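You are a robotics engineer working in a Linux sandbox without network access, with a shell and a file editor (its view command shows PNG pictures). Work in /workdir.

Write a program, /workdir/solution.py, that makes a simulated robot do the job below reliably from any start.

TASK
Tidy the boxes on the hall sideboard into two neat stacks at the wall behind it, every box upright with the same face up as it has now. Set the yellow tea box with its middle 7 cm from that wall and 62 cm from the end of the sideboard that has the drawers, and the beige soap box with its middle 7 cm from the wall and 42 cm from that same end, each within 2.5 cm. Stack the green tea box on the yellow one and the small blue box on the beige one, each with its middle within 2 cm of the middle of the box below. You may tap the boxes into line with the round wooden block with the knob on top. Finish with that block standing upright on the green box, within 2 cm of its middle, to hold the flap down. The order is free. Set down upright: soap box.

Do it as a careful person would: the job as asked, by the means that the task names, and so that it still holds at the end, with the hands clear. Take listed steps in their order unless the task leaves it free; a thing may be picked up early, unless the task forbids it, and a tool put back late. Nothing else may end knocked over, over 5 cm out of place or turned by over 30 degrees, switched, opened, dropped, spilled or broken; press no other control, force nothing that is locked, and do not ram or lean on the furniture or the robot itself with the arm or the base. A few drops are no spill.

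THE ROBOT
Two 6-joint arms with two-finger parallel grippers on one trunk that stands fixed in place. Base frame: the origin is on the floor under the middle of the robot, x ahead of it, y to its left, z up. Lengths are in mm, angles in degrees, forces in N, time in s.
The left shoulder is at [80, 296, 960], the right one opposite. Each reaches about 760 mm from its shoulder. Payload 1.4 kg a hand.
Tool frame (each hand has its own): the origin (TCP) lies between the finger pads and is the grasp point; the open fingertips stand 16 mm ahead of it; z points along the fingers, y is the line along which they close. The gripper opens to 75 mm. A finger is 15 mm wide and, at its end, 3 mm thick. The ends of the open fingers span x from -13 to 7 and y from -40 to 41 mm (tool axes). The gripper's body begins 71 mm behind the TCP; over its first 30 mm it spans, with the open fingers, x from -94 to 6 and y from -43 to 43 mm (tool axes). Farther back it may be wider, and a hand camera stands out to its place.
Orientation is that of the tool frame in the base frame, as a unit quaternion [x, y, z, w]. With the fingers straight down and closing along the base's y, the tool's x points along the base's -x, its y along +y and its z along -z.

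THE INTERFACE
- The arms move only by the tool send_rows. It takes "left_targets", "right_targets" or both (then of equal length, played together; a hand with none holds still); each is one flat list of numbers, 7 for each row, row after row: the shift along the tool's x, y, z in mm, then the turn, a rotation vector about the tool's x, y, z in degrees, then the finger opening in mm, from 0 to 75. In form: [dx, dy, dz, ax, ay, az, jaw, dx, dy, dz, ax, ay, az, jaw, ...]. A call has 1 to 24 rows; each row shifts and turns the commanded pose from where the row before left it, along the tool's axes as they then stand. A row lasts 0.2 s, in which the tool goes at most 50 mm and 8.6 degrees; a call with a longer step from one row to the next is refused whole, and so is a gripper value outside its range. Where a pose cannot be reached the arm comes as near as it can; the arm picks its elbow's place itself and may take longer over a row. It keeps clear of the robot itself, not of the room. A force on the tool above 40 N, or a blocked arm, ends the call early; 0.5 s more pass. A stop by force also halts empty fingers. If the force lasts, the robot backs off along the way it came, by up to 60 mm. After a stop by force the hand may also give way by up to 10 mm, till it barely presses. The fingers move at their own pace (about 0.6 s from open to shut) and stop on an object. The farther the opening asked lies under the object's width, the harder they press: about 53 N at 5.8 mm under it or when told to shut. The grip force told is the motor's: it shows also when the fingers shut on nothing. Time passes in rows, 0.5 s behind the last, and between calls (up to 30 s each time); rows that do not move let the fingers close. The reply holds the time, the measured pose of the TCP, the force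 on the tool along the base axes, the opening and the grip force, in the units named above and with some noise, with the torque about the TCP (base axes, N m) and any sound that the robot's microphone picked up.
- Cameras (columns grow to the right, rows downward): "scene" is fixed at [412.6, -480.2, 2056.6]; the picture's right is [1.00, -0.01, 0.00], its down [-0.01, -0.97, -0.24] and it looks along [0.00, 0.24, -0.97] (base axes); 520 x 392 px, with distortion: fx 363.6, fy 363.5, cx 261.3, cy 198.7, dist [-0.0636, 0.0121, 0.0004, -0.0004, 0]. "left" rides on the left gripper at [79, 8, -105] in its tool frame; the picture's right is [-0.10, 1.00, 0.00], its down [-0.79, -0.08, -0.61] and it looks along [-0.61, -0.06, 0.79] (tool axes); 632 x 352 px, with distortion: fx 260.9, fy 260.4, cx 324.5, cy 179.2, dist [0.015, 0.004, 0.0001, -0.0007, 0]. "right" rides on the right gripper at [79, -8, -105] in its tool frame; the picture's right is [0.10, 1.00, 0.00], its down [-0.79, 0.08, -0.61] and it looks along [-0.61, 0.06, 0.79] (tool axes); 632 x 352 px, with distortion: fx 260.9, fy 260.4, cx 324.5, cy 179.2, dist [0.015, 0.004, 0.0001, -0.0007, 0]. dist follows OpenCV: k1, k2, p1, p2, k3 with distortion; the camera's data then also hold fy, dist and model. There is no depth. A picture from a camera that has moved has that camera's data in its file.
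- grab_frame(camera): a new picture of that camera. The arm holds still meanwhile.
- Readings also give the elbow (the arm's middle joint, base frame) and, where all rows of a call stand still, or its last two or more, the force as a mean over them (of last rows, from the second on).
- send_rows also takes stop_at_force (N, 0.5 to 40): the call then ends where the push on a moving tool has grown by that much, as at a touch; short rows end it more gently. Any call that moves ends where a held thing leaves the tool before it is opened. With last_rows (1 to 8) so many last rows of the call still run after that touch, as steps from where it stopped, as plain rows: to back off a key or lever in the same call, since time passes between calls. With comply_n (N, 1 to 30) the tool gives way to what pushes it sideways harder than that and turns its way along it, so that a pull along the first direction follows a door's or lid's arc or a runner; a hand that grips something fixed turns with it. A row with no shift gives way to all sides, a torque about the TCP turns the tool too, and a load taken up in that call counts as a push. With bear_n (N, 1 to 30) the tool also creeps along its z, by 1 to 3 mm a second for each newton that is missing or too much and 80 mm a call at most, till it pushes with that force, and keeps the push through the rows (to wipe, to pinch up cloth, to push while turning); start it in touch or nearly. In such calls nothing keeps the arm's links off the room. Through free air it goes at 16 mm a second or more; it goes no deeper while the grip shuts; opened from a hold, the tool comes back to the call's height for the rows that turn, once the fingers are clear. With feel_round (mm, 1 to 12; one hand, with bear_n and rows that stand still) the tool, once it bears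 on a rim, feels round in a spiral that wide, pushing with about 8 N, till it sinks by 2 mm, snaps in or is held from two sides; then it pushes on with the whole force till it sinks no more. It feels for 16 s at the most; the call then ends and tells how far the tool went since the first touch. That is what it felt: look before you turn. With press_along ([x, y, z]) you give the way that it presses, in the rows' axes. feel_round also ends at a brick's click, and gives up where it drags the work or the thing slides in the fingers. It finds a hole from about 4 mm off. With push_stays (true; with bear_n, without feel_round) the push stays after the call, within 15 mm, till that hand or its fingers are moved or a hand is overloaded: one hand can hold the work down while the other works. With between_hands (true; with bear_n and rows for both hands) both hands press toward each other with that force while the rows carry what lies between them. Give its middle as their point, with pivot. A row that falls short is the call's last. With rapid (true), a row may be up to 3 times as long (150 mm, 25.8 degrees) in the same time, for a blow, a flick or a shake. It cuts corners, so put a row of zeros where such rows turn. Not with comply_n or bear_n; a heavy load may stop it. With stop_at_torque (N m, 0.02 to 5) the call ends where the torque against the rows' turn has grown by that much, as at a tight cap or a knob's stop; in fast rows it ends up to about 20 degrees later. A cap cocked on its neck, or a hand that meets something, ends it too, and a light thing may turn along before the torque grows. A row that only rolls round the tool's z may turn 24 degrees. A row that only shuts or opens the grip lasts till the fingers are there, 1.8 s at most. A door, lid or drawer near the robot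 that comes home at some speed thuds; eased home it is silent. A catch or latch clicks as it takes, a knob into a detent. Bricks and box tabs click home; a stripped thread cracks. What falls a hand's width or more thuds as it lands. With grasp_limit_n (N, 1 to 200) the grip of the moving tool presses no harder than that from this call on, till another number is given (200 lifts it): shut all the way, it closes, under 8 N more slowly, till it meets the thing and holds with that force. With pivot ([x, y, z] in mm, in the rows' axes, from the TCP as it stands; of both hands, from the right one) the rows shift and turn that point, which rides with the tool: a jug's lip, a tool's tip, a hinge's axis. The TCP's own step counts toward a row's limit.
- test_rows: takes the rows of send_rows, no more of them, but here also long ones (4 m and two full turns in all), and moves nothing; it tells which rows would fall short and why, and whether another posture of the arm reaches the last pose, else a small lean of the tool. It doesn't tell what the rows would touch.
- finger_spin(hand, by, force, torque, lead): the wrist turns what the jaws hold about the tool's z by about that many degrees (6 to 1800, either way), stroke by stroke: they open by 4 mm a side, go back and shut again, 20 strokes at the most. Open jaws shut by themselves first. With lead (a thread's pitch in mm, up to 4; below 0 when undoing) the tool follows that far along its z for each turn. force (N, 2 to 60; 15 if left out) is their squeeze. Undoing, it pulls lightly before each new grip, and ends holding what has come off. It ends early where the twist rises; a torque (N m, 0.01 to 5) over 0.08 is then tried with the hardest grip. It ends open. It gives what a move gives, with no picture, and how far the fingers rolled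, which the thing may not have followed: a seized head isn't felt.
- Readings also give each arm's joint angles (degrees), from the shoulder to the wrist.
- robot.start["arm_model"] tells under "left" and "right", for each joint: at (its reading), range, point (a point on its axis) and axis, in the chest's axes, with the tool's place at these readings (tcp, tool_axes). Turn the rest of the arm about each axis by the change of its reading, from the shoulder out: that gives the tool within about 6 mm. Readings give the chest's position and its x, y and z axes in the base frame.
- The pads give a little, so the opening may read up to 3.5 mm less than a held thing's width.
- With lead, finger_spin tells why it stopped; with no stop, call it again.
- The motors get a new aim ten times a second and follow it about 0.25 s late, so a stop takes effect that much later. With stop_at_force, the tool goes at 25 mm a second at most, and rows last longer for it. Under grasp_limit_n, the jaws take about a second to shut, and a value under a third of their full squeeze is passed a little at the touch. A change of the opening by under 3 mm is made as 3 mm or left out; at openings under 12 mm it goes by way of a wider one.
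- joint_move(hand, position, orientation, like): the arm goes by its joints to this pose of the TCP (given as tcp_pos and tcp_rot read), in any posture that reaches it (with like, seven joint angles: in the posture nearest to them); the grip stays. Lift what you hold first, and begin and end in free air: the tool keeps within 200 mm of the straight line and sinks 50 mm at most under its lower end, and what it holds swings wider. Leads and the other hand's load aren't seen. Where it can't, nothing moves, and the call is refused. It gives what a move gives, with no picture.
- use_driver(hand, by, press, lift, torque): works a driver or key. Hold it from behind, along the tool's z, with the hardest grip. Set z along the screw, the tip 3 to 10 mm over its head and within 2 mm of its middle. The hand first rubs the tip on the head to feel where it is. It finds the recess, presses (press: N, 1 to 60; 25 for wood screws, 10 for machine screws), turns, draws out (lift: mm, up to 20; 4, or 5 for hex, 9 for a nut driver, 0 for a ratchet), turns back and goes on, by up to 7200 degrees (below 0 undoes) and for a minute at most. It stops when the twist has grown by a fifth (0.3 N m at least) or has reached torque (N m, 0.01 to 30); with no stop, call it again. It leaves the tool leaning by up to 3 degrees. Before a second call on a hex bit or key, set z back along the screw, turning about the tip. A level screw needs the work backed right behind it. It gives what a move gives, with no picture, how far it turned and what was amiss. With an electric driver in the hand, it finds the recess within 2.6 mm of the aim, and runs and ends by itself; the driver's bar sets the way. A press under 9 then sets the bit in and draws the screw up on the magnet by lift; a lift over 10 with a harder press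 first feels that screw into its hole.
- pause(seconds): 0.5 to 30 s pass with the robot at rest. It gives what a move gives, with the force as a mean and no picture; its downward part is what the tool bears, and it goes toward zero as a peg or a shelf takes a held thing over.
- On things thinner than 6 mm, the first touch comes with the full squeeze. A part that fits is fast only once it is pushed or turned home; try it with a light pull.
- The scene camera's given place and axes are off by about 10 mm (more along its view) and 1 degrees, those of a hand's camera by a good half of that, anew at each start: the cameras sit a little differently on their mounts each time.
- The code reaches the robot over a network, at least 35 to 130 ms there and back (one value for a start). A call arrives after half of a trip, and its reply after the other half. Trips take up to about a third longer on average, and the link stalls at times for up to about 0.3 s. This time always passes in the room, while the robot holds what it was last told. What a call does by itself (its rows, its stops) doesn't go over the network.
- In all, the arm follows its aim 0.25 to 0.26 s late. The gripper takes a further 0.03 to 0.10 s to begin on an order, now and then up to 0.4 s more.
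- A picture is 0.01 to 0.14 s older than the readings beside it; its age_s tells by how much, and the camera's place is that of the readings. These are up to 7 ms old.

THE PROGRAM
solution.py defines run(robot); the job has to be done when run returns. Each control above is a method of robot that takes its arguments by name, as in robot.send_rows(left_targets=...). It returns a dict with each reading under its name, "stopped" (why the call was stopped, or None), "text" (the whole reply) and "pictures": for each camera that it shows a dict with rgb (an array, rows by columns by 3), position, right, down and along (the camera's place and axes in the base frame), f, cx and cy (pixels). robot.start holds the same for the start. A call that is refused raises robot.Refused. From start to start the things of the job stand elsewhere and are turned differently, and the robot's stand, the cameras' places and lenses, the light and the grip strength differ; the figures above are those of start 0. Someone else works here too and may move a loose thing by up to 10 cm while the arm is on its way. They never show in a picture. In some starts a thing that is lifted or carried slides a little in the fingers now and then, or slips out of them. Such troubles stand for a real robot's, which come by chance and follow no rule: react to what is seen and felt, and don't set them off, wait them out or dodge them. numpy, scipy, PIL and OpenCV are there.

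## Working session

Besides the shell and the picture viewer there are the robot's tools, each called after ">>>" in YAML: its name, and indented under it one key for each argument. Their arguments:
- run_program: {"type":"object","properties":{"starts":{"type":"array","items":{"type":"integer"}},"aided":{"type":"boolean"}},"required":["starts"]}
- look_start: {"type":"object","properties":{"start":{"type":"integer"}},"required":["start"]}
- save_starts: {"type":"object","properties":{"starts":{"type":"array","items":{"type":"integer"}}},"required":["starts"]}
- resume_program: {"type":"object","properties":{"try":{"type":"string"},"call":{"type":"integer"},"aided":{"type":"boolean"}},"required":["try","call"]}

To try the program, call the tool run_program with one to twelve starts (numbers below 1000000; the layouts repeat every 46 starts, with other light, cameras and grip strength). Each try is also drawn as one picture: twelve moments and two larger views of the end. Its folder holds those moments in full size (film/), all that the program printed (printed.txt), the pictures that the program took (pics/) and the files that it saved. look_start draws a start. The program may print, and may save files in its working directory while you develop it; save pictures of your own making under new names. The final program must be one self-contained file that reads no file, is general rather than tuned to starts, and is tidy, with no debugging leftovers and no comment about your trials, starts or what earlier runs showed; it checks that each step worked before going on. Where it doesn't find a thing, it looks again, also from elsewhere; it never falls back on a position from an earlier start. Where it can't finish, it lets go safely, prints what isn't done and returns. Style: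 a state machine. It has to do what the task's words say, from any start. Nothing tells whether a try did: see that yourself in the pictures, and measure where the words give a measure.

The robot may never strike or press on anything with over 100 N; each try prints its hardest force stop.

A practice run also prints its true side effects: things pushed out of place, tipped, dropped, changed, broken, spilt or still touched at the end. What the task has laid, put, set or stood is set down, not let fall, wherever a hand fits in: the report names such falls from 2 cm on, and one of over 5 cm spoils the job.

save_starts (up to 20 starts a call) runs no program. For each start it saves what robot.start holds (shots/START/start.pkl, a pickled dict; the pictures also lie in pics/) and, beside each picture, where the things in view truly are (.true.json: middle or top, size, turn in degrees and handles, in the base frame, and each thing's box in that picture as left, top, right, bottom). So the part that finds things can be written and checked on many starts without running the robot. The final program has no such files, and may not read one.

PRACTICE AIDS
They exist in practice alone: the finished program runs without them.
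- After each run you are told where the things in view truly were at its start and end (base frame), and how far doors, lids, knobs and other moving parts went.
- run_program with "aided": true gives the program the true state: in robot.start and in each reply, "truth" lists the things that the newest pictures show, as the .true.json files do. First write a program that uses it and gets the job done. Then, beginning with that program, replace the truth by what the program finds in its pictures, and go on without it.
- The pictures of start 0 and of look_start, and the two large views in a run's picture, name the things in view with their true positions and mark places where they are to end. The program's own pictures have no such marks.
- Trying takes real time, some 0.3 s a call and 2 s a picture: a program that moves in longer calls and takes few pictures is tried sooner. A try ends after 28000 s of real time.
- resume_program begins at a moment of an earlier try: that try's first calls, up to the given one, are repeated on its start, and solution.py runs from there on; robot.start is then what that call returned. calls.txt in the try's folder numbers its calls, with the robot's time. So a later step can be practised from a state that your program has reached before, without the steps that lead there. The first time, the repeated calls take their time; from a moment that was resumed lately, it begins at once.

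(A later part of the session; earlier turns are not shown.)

View /workdir/pics/a.png

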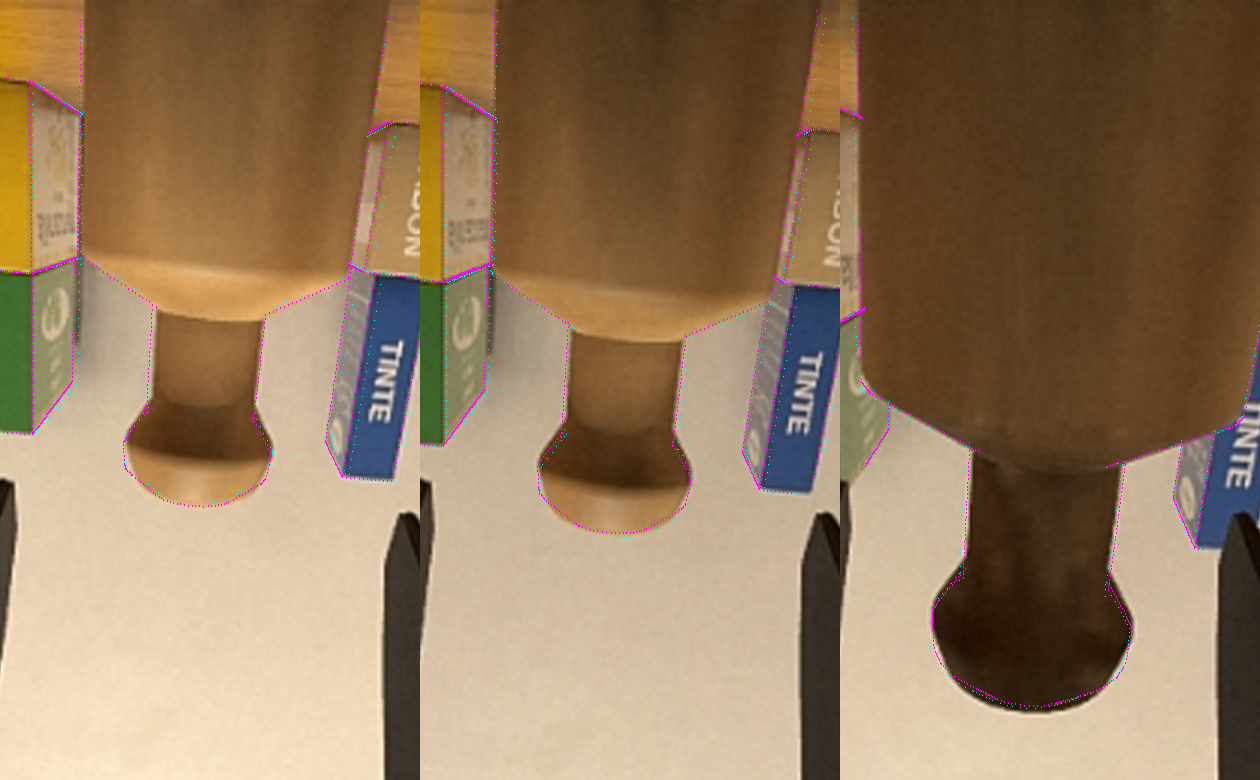

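```bash
cd /workdir && wc -l src/* && cat src/00_head* src/10_geometry* src/20_world* src/30_kinematics*
```

```text
   17 src/00_head.py
  125 src/10_geometry.py
  135 src/20_world.py
  108 src/30_kinematics.py
  364 src/40_planner.py
  216 src/50_vision.py
  120 src/60_scene.py
  224 src/70_arm.py
  327 src/80_machine.py
 1636 total
"""Tidy the boxes on the hall sideboard into two stacks at the wall.

A state machine picks and places one thing at a time. The things are found by
fitting their outlines to the pictures; the same fits calibrate the arms. A
planner chooses hand, grip and route, and first sets a thing aside where it is
in the way or has to be turned. Lengths are in mm, angles in degrees.
"""
import itertools
from dataclasses import dataclass, field
from enum import Enum, auto
from functools import cached_property

import cv2
import numpy as np
from scipy.spatial import ConvexHull
from scipy.spatial.transform import Rotation


# ------------------------------------------------------------------ geometry

X, Y, Z = np.eye(3)
inv = np.linalg.inv
norm = np.linalg.norm


def spin(axis, angle):
    """Poses turned by the given angles about axis 0, 1 or 2."""
    angle = np.radians(angle)
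    i, j = (axis + 1) % 3, (axis + 2) % 3
    pose = np.tile(np.eye(4), np.shape(angle) + (1, 1))
    pose[..., i, i] = pose[..., j, j] = np.cos(angle)
    pose[..., j, i] = np.sin(angle)
    pose[..., i, j] = -pose[..., j, i]
    return pose


def shift(offset):
    """Poses shifted by the given offsets."""
    pose = np.tile(np.eye(4), np.shape(offset)[:-1] + (1, 1))
    pose[..., :3, 3] = offset
    return pose


def standing(place, yaw=0.0):
    return shift(place) @ spin(2, yaw)


def pointing(place, yaw, pitch):
    """Tool pose whose fingers point `pitch` below the level and close level."""
    return standing(place, yaw) @ spin(1, 90.0 + np.asarray(pitch))


def place_of(pose):
    return pose[..., :3, 3]


def yaw_of(pose):
    return np.degrees(np.arctan2(-pose[..., 0, 1], pose[..., 1, 1]))


def tilt_of(pose):
    return np.degrees(np.arccos(np.clip(pose[2, 2], -1, 1)))


def wrap(angle, period=360.0):
    return (angle + period / 2) % period - period / 2


def apply(pose, points):
    return points @ np.swapaxes(pose[..., :3, :3], -1, -2) + pose[..., None, :3, 3]


def nudge(pose, twist):
    """The pose shifted by twist[:3] and turned about its origin by twist[3:]."""
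    moved = shift(twist[:3]) @ pose
    moved[:3, :3] = Rotation.from_rotvec(twist[3:], degrees=True).as_matrix() @ pose[:3, :3]
    return moved


def twist_between(start, end):
    """The twist that nudges one pose into the other."""
    turn = Rotation.from_matrix(end[:3, :3] @ start[:3, :3].T).as_rotvec(degrees=True)
    return np.r_[place_of(end) - place_of(start), turn]


def line(start, end, step=10.0):
    """Poses along the straight way between two poses."""
    twist = twist_between(start, end)
    count = int(max(norm(twist[:3]), 4 * norm(twist[3:])) / step) + 2
    return np.array([nudge(start, twist * t) for t in np.linspace(0, 1, count)])


def corner_distance(a, b):
    """Signed distance from the quadrant in which both coordinates are negative."""
    return np.sqrt(np.maximum(a, 0) ** 2 + np.maximum(b, 0) ** 2) + np.minimum(np.maximum(a, b), 0)


def block_distance(points, half, rounding=0.0):
    """Signed distance from a centred block whose upright edges may be rounded."""
    x, y, z = (abs(points[..., i]) - half[i] for i in range(3))
    return corner_distance(corner_distance(x + rounding, y + rounding) - rounding, z)


def corners(low, high):
    return np.array(list(itertools.product(*zip(low, high))), float)


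def lathe(profile):
    angles = np.radians(np.arange(0, 360, 15))
    return [(r * np.cos(a), r * np.sin(a), z) for r, z in profile for a in angles]


class Solid:
    """The convex hull of some points."""

    def __init__(self, points, creased=True):
        points = np.asarray(points, float)
        hull = ConvexHull(points)
        faces = hull.equations
        edges = [(np.delete(hull.simplices[i], k), i, j)
                 for i, around in enumerate(hull.neighbors) for k, j in enumerate(around)
                 if i < j and faces[i, :3] @ faces[j, :3] < 0.9999]
        self.planes = np.unique(faces.round(6), axis=0)
        self.ends = points[[edge[0] for edge in edges]]
        self.sides = faces[[edge[1:] for edge in edges]]
        self.sharp = creased & ((self.sides[:, 0, :3] * self.sides[:, 1, :3]).sum(1) < 0.5)

    def visible_edges(self, eye):
        facing = self.sides[..., :3] @ eye + self.sides[..., 3]
        rim = (facing[:, 0] > 0) != (facing[:, 1] > 0)
        crease = self.sharp & (facing.min(1) > 0.08 * norm(eye - self.ends.mean(1), axis=1))
        return self.ends[rim | crease]

    def hides(self, eye, points, grow):
        """Which lines of sight from the eye to the points pass through the solid."""
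        a = self.planes[:, :3] @ eye + self.planes[:, 3] - grow
        b = points @ self.planes[:, :3].T + self.planes[:, 3] - grow
        cut = a / np.where(abs(a - b) < 1e-9, 1e-9, a - b)
        enter = np.where(a > b, cut, 0).max(1)
        leave = np.where(a > b, 1, np.where(a > 0, -1, np.where(b > 0, cut, 1))).min(1)
        return enter < leave - 1e-6


# ------------------------------------------------------ the things and the room

TOP = 890.0                         # height of the sideboard's top
DEPTH, LENGTH = 420.0, 1120.0       # its size, from the wall and from the drawer end
FROM_WALL = 70.0                    # where the middle of a stack belongs
PLACE_TOLERANCE, STACK_TOLERANCE = 25.0, 20.0


@dataclass(eq=False)
class Thing:
    """A loose thing. Its pose is the middle of its foot, with x along its length."""
    name: str
    size: tuple
    mass: float                     # kg
    colour: tuple                   # of its top against the wood: log R/G, log B/G, log light
    opening: float                  # of the fingers round it
    squeeze: float
    backs: tuple                    # grip points: how far short of its middle ...
    heights: tuple                  # ... and how high
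    from_end: float = None          # its goal: so far from the drawer end ...
    support: "Thing" = None         # ... or on this thing
    pose: np.ndarray = None
    accepted: bool = False          # it was in place when last seen
    cornered = True
    spins = (0.0, 180.0)
    skews = (0.0, -12.0, 12.0, -24.0, 24.0)

    def __post_init__(self):
        self.half = np.array(self.size) / 2
        self.corners = corners(self.half * (-1, -1, 0), self.half * (1, 1, 2))
        self.solids = [Solid(self.corners)]
        self.waist = self.size[1]
        self.face_height = self.size[2]

    def shape_distance(self, points):
        return block_distance(points - self.half * Z, self.half)

    def distance(self, points):
        return self.shape_distance((points - place_of(self.pose)) @ self.pose[:3, :3])

    def skin(self):
        """Points round its sides."""
        along = np.linspace(-1, 1, int(self.size[0] / 20) + 2)
        rim = [(a, b) for a in along for b in (-1, 1)] + [(-1, 0), (1, 0)]
        return np.array([(a, b, c) for a, b in rim for c in (0, 1)]) * self.half

    def face(self):
        """Points on the face that is seen from above."""
        x, y = np.meshgrid(*(np.arange(4 - half, half - 3, 4) for half in self.half[:2]))
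        points = np.c_[x.ravel(), y.ravel(), np.full(x.size, self.face_height)]
        return points[self.shape_distance(points - 15 * Z) < -3]

    def middle(self):
        return place_of(self.pose) + self.pose[:3, 2] * self.half[2]

    def height(self):
        return apply(self.pose, self.corners)[:, 2].max()

    def bears(self, other):
        """Whether the other thing stands on this one."""
        foot = place_of(other.pose)
        return other is not self and foot[2] > self.height() - 10 and self.distance(foot) < 5


class Block(Thing):
    """The round wooden block, which is held by its knob."""
    cornered = False
    spins = tuple(np.arange(0.0, 360.0, 15.0))
    skews = (0.0,)

    def __post_init__(self):
        super().__post_init__()
        self.solids = [Solid(lathe(profile), creased=False) for profile in (
            [(28, 0), (29, 3), (29, 50), (11, 60)],
            [(12.5, 55), (12.5, 88)],
            [(11, 81), (17.5, 91), (17, 96), (10, 102)])]
        self.waist = 30.0
        self.face_height = 55.0

    def shape_distance(self, points):
        return np.minimum(block_distance(points - 27 * Z, (29, 29, 27), 29),
                          block_distance(points - 78 * Z, (17.5, 17.5, 24), 17.5))

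    def skin(self):
        return np.array(lathe([(29, 0), (29, 50)]))[::2]


def things_of_the_job():
    """The things, in the order in which they are best put in place."""
    soap = Thing("beige soap box", (92, 42, 60), 0.25, (-0.24, 0.37, 0.65), 75, 30,
                 (0, 10, 20, 28), (30, 38, 45, 51), from_end=420)
    blue = Thing("small blue box", (66, 26, 100), 0.03, (-0.68, 1.09, 0.05), 58, 15,
                 (0, 10, 18), (52, 64, 75, 85), support=soap)
    yellow = Thing("yellow tea box", (120, 62, 72), 0.05, (-0.24, -0.5, 0.44), 75, 15,
                   (0, 14, 28, 40), (34, 43, 51, 60), from_end=620)
    green = Thing("green tea box", (120, 62, 72), 0.05, (-0.88, 0.04, 0.13), 75, 15,
                  (0, 14, 28, 40), (34, 43, 51, 60), support=yellow)
    block = Block("wooden block", (58, 58, 102), 0.14, (-0.17, 0.29, 0.59), 68, 25,
                  (0,), (72, 78, 84), support=green)
    return [soap, blue, yellow, green, block]


class Room:
    """The sideboard, the walls round it and the robot's own stand."""

    def __init__(self, wall, end):
        self.wall, self.end = wall, end

    def distance(self, points):
        x, y = points[..., 0], points[..., 1]
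        walls = np.minimum(self.wall - x, np.minimum(self.end - y, y - self.end + LENGTH + 100))
        top = block_distance(points - (self.wall, self.end, 0), (DEPTH, LENGTH, TOP))
        return np.minimum.reduce([walls, top, block_distance(points, (185, 420, 925))])

    def goal(self, thing):
        """Where the middle of the thing's foot belongs."""
        below = thing.support
        if below is None:
            return np.array([self.wall - FROM_WALL, self.end - thing.from_end, TOP])
        foot = place_of(below.pose) if self.in_place(below) else self.goal(below)
        return foot + below.size[2] * Z

    def miss(self, thing):
        return norm((thing.middle() - self.goal(thing))[:2])

    def in_place(self, thing):
        """Whether the thing stands upright at its goal, with some tolerance to spare."""
        if thing.pose is None or thing.support and not self.in_place(thing.support):
            return False
        spare = 1.5 if thing.accepted else 4.5
        tolerance = STACK_TOLERANCE if thing.support else PLACE_TOLERANCE
        return (self.miss(thing) < tolerance - spare and tilt_of(thing.pose) < 10
                and abs(thing.pose[2, 3] - self.goal(thing)[2]) < 10)


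# -------------------------------------------------------------------- the arms

UPPER_ARM, FOREARM, WRIST = 264.0, np.hypot(245.0, 60.0), 74.0
ELBOW_CRANK = np.degrees(np.arctan2(60.0, 245.0))
FLANGE_TO_TCP = np.array([44.0, 0.0, 166.2])
JOINT_LOW = np.array([-148.0, -88.0, 2.0, -88.0, 12.0, -118.0])
JOINT_HIGH = np.array([173.0, 118.0, 175.0, 88.0, 168.0, 118.0])
# Sections of a finger in tool axes: z, x of its back, thickness.
FINGER = ((16, -13, 3), (4, -19, 5), (-10, -30, 8), (-25, -45, 15), (-45, -73, 24), (-62, -94, 28))


def hand_balls(opening):
    """Balls (x, y, z, radius) that fill the hand, with the clearance that each part needs."""
    balls = [(x, side * (opening + thick) / 2, min(z, 14.5), thick / 2)
             for z, back, thick in FINGER for side in (-1, 1)
             for x in np.linspace(back + thick / 2, 7 - thick / 2, 3)]
    balls += [(x, y, -78, 16) for x in (-82, -44, -6) for y in (-38, -13, 13, 38)]
    balls += [(-44, 0, z, 42) for z in (-120, -160, -200)]
    balls += [(30, 0, -112, 18), (55, 0, -112, 18), (83, -8, -110, 23), (83, 8, -110, 23)]
    return np.array(balls, float)


class Kinematics:
    """An arm's geometry and what is known about its errors.

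    The errors are six joint offsets, a shift of the shoulder, a shift of the hand
    and a twist of its camera. Joint angles are always those that the motors read.
    """
    PRIOR = np.array([1.5, 1.5, 1.5, 4.5, 2.5, 1.5, 20, 20, 15, 6, 4, 8, 5, 5, 5, 1, 1, 1])

    def __init__(self, name, mount):
        self.name = name
        self.side = -1 if name == "left" else 1
        self.shoulder = np.array([60.0, -300.0 * self.side, 960.0])
        self.mount = mount
        self.errors = np.zeros(len(self.PRIOR))
        self.covariance = np.diag(self.PRIOR ** 2)
        self.home = self.inverse(pointing((275, -300 * self.side, 1075), 0, 40))[0]

    def chain(self, joints):
        """Poses of the elbow, the wrist and the tool of the ideal arm."""
        a, b, c, d, e, f = np.moveaxis(joints, -1, 0)
        elbow = (standing(self.shoulder, self.side * a) @ shift(20 * X)
                 @ spin(1, b) @ shift(UPPER_ARM * Z))
        wrist = elbow @ spin(1, c) @ shift((-60, 0, 245))
        tool = (wrist @ spin(1, d) @ shift(WRIST * Z) @ spin(0, self.side * (e - 90))
                @ spin(2, self.side * f) @ shift(FLANGE_TO_TCP))
        return elbow, wrist, tool

    def inverse(self, tool):
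        """Joint angles of the ideal arm, and by how much it could still stretch."""
        axes = tool[..., :3, :3]
        x, y, z = np.moveaxis(place_of(tool) - axes @ FLANGE_TO_TCP - self.shoulder, -1, 0)
        swing = np.arctan2(y, x)
        cos, sin = np.cos(swing)[..., None], np.sin(swing)[..., None]
        outward = cos * axes[..., 0, :] + sin * axes[..., 1, :]
        across = cos * axes[..., 1, :] - sin * axes[..., 0, :]
        dip = np.arctan2(outward[..., 2], axes[..., 2, 2]) % (2 * np.pi)
        out, up = np.hypot(x, y) - 20 - WRIST * np.sin(dip), z - WRIST * np.cos(dip)
        span = np.hypot(out, up)
        bend = np.arccos(np.clip((span ** 2 - UPPER_ARM ** 2 - FOREARM ** 2)
                                 / (2 * UPPER_ARM * FOREARM), -1, 1))
        lean = np.arctan2(out, up) - np.arctan2(FOREARM * np.sin(bend),
                                                UPPER_ARM + FOREARM * np.cos(bend))
        joints = np.degrees(np.stack([
            self.side * swing, lean, bend, dip - lean - bend,
            -self.side * np.arcsin(np.clip(across[..., 2], -1, 1)),
            self.side * np.arctan2(across[..., 0], across[..., 1])], -1))
        return joints + (0, 0, ELBOW_CRANK, -ELBOW_CRANK, 90, 0), UPPER_ARM + FOREARM - span

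    def tool_at(self, joints, errors=None):
        errors = self.errors if errors is None else errors
        return shift(errors[6:9]) @ self.chain(joints + errors[:6])[2] @ shift(errors[9:12])

    def camera_at(self, joints, errors=None):
        errors = self.errors if errors is None else errors
        return self.tool_at(joints, errors) @ nudge(self.mount, errors[12:])

    def solve(self, tool):
        """Joint angles that truly bring the tool to a pose, and the stretch left."""
        joints, slack = self.inverse(shift(-self.errors[6:9]) @ tool @ shift(-self.errors[9:12]))
        return joints - self.errors[:6], slack

    def joints_for(self, tool):
        return self.solve(tool)[0]

    def strain(self, tool, margin=1.0):
        """A cost that grows toward the limits of the arm and is infinite within a margin of them."""
        joints, slack = self.solve(tool)
        play = np.minimum(joints - JOINT_LOW, JOINT_HIGH - joints).min(-1)
        cost = 4 * np.exp(-np.maximum(slack, 0) / 14) + 3 * np.exp(-np.maximum(play, 0) / 6)
        return np.where((slack > 6 * margin) & (play > 3 * margin), cost, np.inf)

    def balls(self, tool, opening):
        """Centres and radii of balls that fill the hand and the forearm."""
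        hand = hand_balls(opening)
        elbow, wrist, _ = self.chain(self.joints_for(tool) + self.errors[:6])
        share = np.linspace(0, 1, 5)[:, None]
        forearm = (place_of(elbow)[..., None, :] * share
                   + place_of(wrist)[..., None, :] * (1 - share) + self.errors[6:9])
        return (np.concatenate([apply(tool, hand[:, :3]), forearm], -2),
                np.r_[hand[:, 3], np.full(5, 50.0)])

    def distance(self, points):
        """Distance from this arm while it waits at home."""
        return block_distance(points - (130, -300 * self.side, 1180), (170, 90, 200))
```

```bash
cd /workdir && cat src/40_planner*
```

```text
# -------------------------------------------------------------------- planning

HOVER = 18.0        # a carried thing stays this high above what it passes
DETOUR = 6.0        # the cost that is worth one more pick and place


def crowding(gap, wanted=10.0):
    """A cost that grows as a gap falls short of the wanted one."""
    return 3 * (np.clip(wanted - gap, 0, wanted) / wanted) ** 2


@dataclass
class Grips:
    """Tool poses in a thing's axes, each with three straight ways out and a cost."""
    tools: np.ndarray
    leads: np.ndarray
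    cost: np.ndarray

    def __getitem__(self, which):
        return Grips(self.tools[which], self.leads[which], self.cost[which])

    @classmethod
    def at(cls, thing, tools):
        back = -tools[:, :3, 2]
        level = np.cross(Z, tools[:, :3, 1])
        ways = np.stack([back, Z + 0.3 * level, 0.4 * Z + level], 1)
        ways /= norm(ways, axis=2, keepdims=True)
        lengths = np.arange(40.0, 141.0, 10.0)
        fingers = apply(tools, hand_balls(0.0)[:24, :3])
        gaps = thing.shape_distance(fingers[:, None, None]
                                    + ways[:, :, None, None] * lengths[:, None, None]).min(3)
        leads = ways * lengths[np.minimum((gaps < 20).sum(2), len(lengths) - 1)][..., None]
        pad = apply(tools, np.array([[-3.0, 0, 6]]))[:, 0]
        bite, depth = thing.half[0] + pad[:, 0], thing.size[2] - pad[:, 2]
        hand = hand_balls(thing.opening if thing.cornered else thing.waist + 10)
        gap = (thing.shape_distance(apply(tools, hand[:, :3])) - hand[:, 3]).min(1)
        grips = cls(tools, leads, np.where(gap > 1, crowding(gap, 5), np.inf))
        grips.cost += (np.exp((12 - bite) / 4) + 12 * np.exp(-depth / 12)
                       + (0.5 + 10 * thing.mass) * (tools[:, 0, 3] / 35) ** 2
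                       + (yaw_of(tools) / 10) ** 2 + crowding(grips.pitch(), 42))
        return grips

    @classmethod
    def of(cls, thing, skews=(0.0,)):
        """All sound grips; a skewed one turns the thing a little as it shuts."""
        pitches = np.r_[0:36:3, 36:91:6]
        pitch, back, height, skew = np.array(list(itertools.product(
            pitches, thing.backs, thing.heights, skews)), float).T
        grips = cls.at(thing, pointing(np.c_[-back, 0 * back, height], skew, pitch))
        return grips[np.isfinite(grips.cost)]

    def pitch(self):
        return np.degrees(np.arcsin(np.clip(-self.tools[:, 2, 2], -1, 1))).round()

    def shortlist(self, cost, each):
        """Indices of the cheapest few grips of each pitch, the cheapest first."""
        order = np.argsort(cost)[:np.isfinite(cost).sum()]
        pitch = self.pitch()[order]
        return order[np.tril(pitch == pitch[:, None]).sum(1) <= each]


@dataclass
class Stance:
    """How a hand takes or leaves a thing: the thing's pose, the tool's and its way out."""
    pose: np.ndarray
    tool: np.ndarray
    lead: np.ndarray

    def outside(self):
        return shift(self.lead) @ self.tool


@dataclass
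class Move:
    arm: Kinematics
    thing: Thing
    pick: Stance
    put: Stance
    cost: float
    delivers: bool              # it ends at the thing's goal
    way: np.ndarray = None

    def grip(self):
        return inv(self.put.pose) @ self.put.tool

    def swept(self):
        """Centres and radii of the balls that the hand and the thing pass through."""
        poses = np.concatenate([line(a, b, 30) for a, b in
                                zip([self.pick.pose, *self.way], [*self.way, self.put.pose])])
        tools = np.concatenate([poses @ self.grip()] + [line(stance.tool, stance.outside(), 30)
                                                        for stance in (self.pick, self.put)])
        centres, radii = self.arm.balls(tools, self.thing.opening)
        skin = apply(poses, self.thing.skin()).reshape(-1, 3)
        centres = np.vstack([*centres, skin])
        radii = np.r_[np.tile(radii, len(tools)), np.full(len(skin), 6.0)]
        low = centres[:, 2] - radii < TOP + 130
        return centres[low], radii[low]


class Planner:
    """Chooses the next pick and place, and the ways there."""

    def __init__(self, room, things, arms, ignored=(), margin=1.0):
        self.room, self.things, self.arms = room, things, arms
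        self.ignored, self.margin = ignored, margin

    def others(self, thing=None):
        return [t for t in self.things
                if t is not thing and t.pose is not None and t not in self.ignored]

    def loose(self):
        return [t for t in self.others() if not self.room.in_place(t)]

    def fixtures(self, arm):
        return [self.room] + [a for a in self.arms if a is not arm]

    def rate(self, arm, tools, opening, things, cargo=None):
        """The cost of each of several series of tool poses; cargo is points in tool axes."""
        cost = arm.strain(tools, self.margin).max(1)
        for first in range(0, len(tools), 200):
            able = first + np.flatnonzero(np.isfinite(cost[first:first + 200]))
            centres, radii = arm.balls(tools[able], opening)
            for obstacle in self.fixtures(arm) + things:
                gap = (obstacle.distance(centres) - radii).min((1, 2), initial=np.inf)
                if cargo is not None and obstacle in things:
                    load = obstacle.distance(apply(tools[able], cargo))
                    gap = np.minimum(gap, load.min((1, 2), initial=np.inf) - 6)
                cost[able] += np.where(gap < 4 * (self.margin - 1), np.inf, crowding(gap))
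                clear = np.isfinite(cost[able])
                able, centres = able[clear], centres[clear]
        return cost

    def stances(self, arm, thing, poses, grips, things):
        """For each pose of the thing and each grip the least cost, and a maker of that stance."""
        turned = poses[:, None] @ spin(2, thing.spins)
        tools = turned[:, None] @ grips.tools[:, None]
        leads = np.einsum("psij,gkj->pgski", turned[..., :3, :3], grips.leads)
        costs = arm.strain(tools, self.margin)[..., None] + np.zeros(3)
        able = np.isfinite(costs)
        offsets = leads[able][:, None] * np.array([0, 0, 0.5, 1])[:, None]
        offsets[:, 1] = HOVER * Z
        trials = shift(offsets) @ tools[np.nonzero(able)[:3]][:, None]
        costs[able] = self.rate(arm, trials, thing.opening, things)
        costs += (0, 0.7, 1.5)

        def stance(p, g):
            s, k = np.unravel_index(costs[p, g].argmin(), costs.shape[2:])
            return Stance(turned[p, s], tools[p, g, s], leads[p, g, s, k])
        return costs.min((2, 3)), stance

    def goals(self, thing):
        """Poses at the thing's goal and their costs; some of its tolerance may buy reach."""
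        if thing.support is None:
            short, yaw = np.array([(4, 0), (8, 0), (12, 0), (16, 0), (12, 10), (12, -10),
                                   (16, 10), (16, -10), (16, 20), (16, -20)], float).T
            short = np.maximum(short, self.setback())
        else:
            short = np.array([0.0, 4.0, 8.0, 11.0])
            yaw = yaw_of(thing.support.pose) if self.room.in_place(thing.support) else 0.0
        cost = (short / 8) ** 2 + (0 if thing.support else 0.8 * abs(yaw))
        return standing(self.room.goal(thing) - short[:, None] * X, yaw), cost

    def setback(self):
        """How much farther from the wall the stacks must stand for the block to get on top."""
        block = self.things[-1]
        knob = self.room.goal(block) + (block.heights[1] + HOVER) * Z
        for setback in (4.0, 8.0, 12.0):
            knob[0] = self.room.wall - FROM_WALL - setback
            tools = pointing(knob, np.array(block.spins), 12 if setback < 10 else 0)
            if any(np.isfinite(arm.strain(tools)).any() for arm in self.arms):
                return setback
        return 16.0

    def moves(self, thing, grips, targets, target_cost, delivers):
        """The cheapest moves of the thing to each of the targets, the cheapest first."""
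        found = []
        for arm in self.arms:
            cost, pick = self.stances(arm, thing, thing.pose[None], grips, self.others(thing))
            cost = cost[0] + grips.cost
            chosen = grips.shortlist(cost, 12 if delivers else 2)
            total, put = self.stances(arm, thing, targets, grips[chosen], self.others(thing))
            total += cost[chosen] + target_cost[:, None]
            found += [Move(arm, thing, pick(0, chosen[g]), put(p, g), total[p, g], delivers)
                      for p in range(len(targets))
                      for g in grips[chosen].shortlist(total[p], 1)[:3]]
        return sorted(found, key=lambda move: move.cost)

    def deliveries(self, thing):
        return self.moves(thing, Grips.of(thing), *self.goals(thing), delivers=True)

    def parkings(self, thing, spots, cost):
        return self.moves(thing, Grips.of(thing, thing.skews), spots, cost, delivers=False)

    def free_spots(self, thing, kept_clear=()):
        """Poses on the sideboard clear of the other things and of some moves, and their costs."""
        room = self.room
        x, y = np.meshgrid(np.arange(room.wall - DEPTH + thing.half[0] + 20, room.wall - 150, 25),
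                           np.arange(room.end - LENGTH + 100, room.end - 80, 30))
        places = np.c_[x.ravel(), y.ravel(), np.full(x.size, TOP)]
        skin = thing.skin() + places[:, None]
        gap = np.min([t.distance(skin).min(1) for t in self.others(thing)], 0, initial=500)
        for centres, radii in (move.swept() for move in kept_clear):
            gap = np.minimum(gap, (thing.shape_distance(centres - places[:, None]) - radii).min(1))
        cost = (crowding(gap, 50) + norm(places - place_of(thing.pose), axis=1) / 90
                + norm(places - room.goal(thing), axis=1) / 150)
        for other in self.loose():
            if other is not thing and other.support is None:
                aside = abs(places[:, 1] - room.goal(other)[1]) - thing.half[1]
                cost += crowding(aside - 40, 40)
        return standing(places[gap > 18]), cost[gap > 18]

    def handy_spots(self, thing, kept_clear=()):
        """The best free spots, their costs, and the least cost of going on from any to the goal."""
        spots, cost = self.free_spots(thing, kept_clear)
        grips = Grips.of(thing)
        goals, goal_cost = self.goals(thing)
        placed = [t for t in self.others(thing) if self.room.in_place(t)]
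        onward = np.full(len(spots), 50.0)
        for arm in self.arms:
            put = self.stances(arm, thing, goals, grips, placed)[0] + goal_cost[:, None]
            put = put.min(0) + grips.cost
            chosen = grips.shortlist(put, 1)[:5]
            pick = self.stances(arm, thing, spots, grips[chosen], self.others(thing))[0]
            onward = np.minimum(onward, (pick + put[chosen]).min(1, initial=np.inf))
        best = np.argsort(cost + onward)[:50]
        return spots[best], (cost + onward)[best], onward.min(initial=50.0)

    def route(self, arm, thing, grip, start, end):
        """The cheapest way to carry a thing, as its poses, and the cost; low ways are cheap.

        The way ends above the goal; the pose before that is short of the stack.
        """
        lifted, above = place_of(start), place_of(end) + HOVER * Z
        gate = above - end[:3, 0] * (thing.size[0] + 25) * (end[2, 3] > TOP + 10)
        yaws = yaw_of(start) + wrap(yaw_of(end) - yaw_of(start)) * np.array([0, 1])
        ways = []
        for height, dx, dy, turned in itertools.product(
                (0, 75, 105, 150), (0, -60, 60, -120, 120), (0, -70, 70), (0.5, 0, 1)):
            level = max(TOP + HOVER + height, lifted[2])
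            via = (lifted + gate)[:2] / 2 + (dx, dy)
            ways.append([(*lifted, yaws[0]), (*lifted[:2], level, yaws[0]),
                         (*via, level, np.interp(turned, (0, 1), yaws)),
                         (*gate[:2], max(level, gate[2]), yaws[1]),
                         (*gate, yaws[1]), (*above, yaws[1])])
        ways = np.array(ways)
        legs = norm(np.diff(ways[..., :3], axis=1), axis=2)
        drop = (ways[:, 1:, 2] + ways[:, :-1, 2]) / 2 - TOP
        prices = (legs * (1 + drop / 25)).sum(1) / 500
        best = (None, np.inf)
        for i in np.argsort(prices.round(3), kind="stable"):
            if prices[i] > best[1]:
                break
            points = np.vstack([np.linspace(a, b, int(norm((b - a) * (1, 1, 1, 2)) / 14) + 2)
                                for a, b in zip(ways[i], ways[i, 1:])])
            tools = standing(points[:, :3], points[:, 3]) @ grip
            cost = prices[i] + self.rate(arm, tools[None], thing.waist, self.others(thing),
                                         apply(inv(grip), thing.skin()))[0]
            if cost < best[1]:
                best = (standing(ways[i, :, :3], ways[i, :, 3]), cost)
        return best

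    def transit(self, arm, start, end, opening):
        """Joint angles along a clear way of the empty hand between two tool poses, or None."""
        obstacles = self.fixtures(arm) + self.others()
        best = (None, np.inf)
        for rise, back in ((0, 0), (40, 0), (20, 60), (80, 0), (80, 60), (130, 0), (130, 100)):
            for first, last in ((0, 1), (1, 0), (1, 1)) if rise else ((0, 0),):
                offset = np.array([-back, 0, rise])
                leave = line(start, shift(first * offset) @ start)
                arrive = line(shift(last * offset) @ end, end)
                if not np.isfinite(arm.strain(np.r_[leave[2:], arrive], 0.3)).all():
                    continue
                leave, arrive = arm.joints_for(leave), arm.joints_for(arrive)
                joints = np.r_[leave, np.linspace(leave[-1], arrive[0], 30), arrive]
                centres, radii = arm.balls(arm.tool_at(joints), opening)
                gaps = np.min([(o.distance(centres) - radii).min(1) for o in obstacles], 0)
                cost = crowding(gaps, 30).sum() / 3 + (rise + back) * (first + last) / 150
                if gaps.min() > min(4, gaps[0] - 1, gaps[-1] - 1) and cost < best[1]:
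                    best = (joints, cost)
        return best[0]

    def workable(self, moves):
        """The best of the first few moves that have clear ways."""
        best = None
        for move in moves[:12]:
            if best and move.cost > best.cost - 2:
                break
            arm, thing, pick = move.arm, move.thing, move.pick
            move.way, price = self.route(arm, thing, move.grip(),
                                         shift(HOVER * Z) @ pick.pose, move.put.pose)
            move.cost += price
            if move.cost < (best.cost if best else np.inf) and self.transit(
                    arm, arm.tool_at(arm.home), pick.outside(), thing.opening) is not None:
                best = move
        return best

    def unhindered(self, options):
        """The best move if no loose thing were in the way."""
        planner = Planner(self.room, self.things, self.arms, self.loose(), self.margin)
        return planner.workable(options(planner))

    def arrange(self, options, kept_clear=()):
        """The best of some moves or, if that pays, one that clears the way for them."""
        move = self.workable(options(self))
        ideal = self.unhindered(options)
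        if ideal is None or len(kept_clear) > 1 or move and move.cost < ideal.cost + DETOUR:
            return move
        kept_clear = (*kept_clear, ideal)
        centres, radii = ideal.swept()
        gaps = {t: (t.distance(centres) - radii).min() for t in self.loose()
                if all(t is not m.thing for m in kept_clear)}
        for thing in sorted(gaps, key=gaps.get):
            if gaps[thing] < 8:
                spots, cost, _ = self.handy_spots(thing, kept_clear)
                aside = self.arrange(lambda p: p.parkings(thing, spots, cost), kept_clear)
                if aside:
                    return aside
        return move

    def next_move(self):
        """A move that puts a thing in place or that makes this possible, or None."""
        for thing in reversed(self.loose()):
            if thing.pose[2, 3] > TOP + 20 and any(t.bears(thing) for t in self.loose()):
                spots, cost, _ = self.handy_spots(thing)
                return self.arrange(lambda p: p.parkings(thing, spots, cost))
        for thing in self.loose():
            if thing.support and not self.room.in_place(thing.support):
                continue
            ideal = self.unhindered(lambda p: p.deliveries(thing))
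            spots, cost, onward = self.handy_spots(thing)
            move = None
            if (ideal.cost if ideal else 50) > onward + DETOUR + 2:
                move = self.arrange(lambda p: p.parkings(thing, spots, cost))
            move = move or self.arrange(lambda p: p.deliveries(thing))
            if move:
                return move
        return None

    def onward(self, move, grip):
        """The rest of a move for the grip as it truly is, else a way to a free spot, or None.

        The thing may lean a little if the hand cannot keep it upright.
        """
        arm, thing = move.arm, move.thing
        leans = np.array([0, 3, -3, 6, -6])
        grips = Grips.at(thing, shift(place_of(grip)) @ spin(1, leans) @ shift(-place_of(grip)) @ grip)
        start = standing(place_of(thing.pose), yaw_of(thing.pose))
        secure = thing.size[2] - grip[2, 3] > 9
        spots, spot_cost = self.free_spots(thing)
        options = [(np.r_[spots, [shift((TOP - start[2, 3]) * Z) @ start]], np.r_[spot_cost, 8], False)]
        if not move.delivers:
            options.insert(0, (move.put.pose[None], np.zeros(1), False))
        elif thing.support is None or secure and self.room.in_place(thing.support):
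            options.insert(0, (*self.goals(thing), True))
        for targets, target_cost, delivers in options:
            cost, put = self.stances(arm, thing, targets, grips, self.others(thing))
            cost += target_cost[:, None] + 0.4 * abs(leans)
            for best in np.argsort(cost, None)[:min(np.isfinite(cost).sum(), 10)]:
                p, g = np.unravel_index(best, cost.shape)
                way, price = self.route(arm, thing, grips.tools[g], start, put(p, g).pose)
                if way is not None:
                    return Move(arm, thing, move.pick, put(p, g), cost[p, g] + price, delivers, way)
        return None
```

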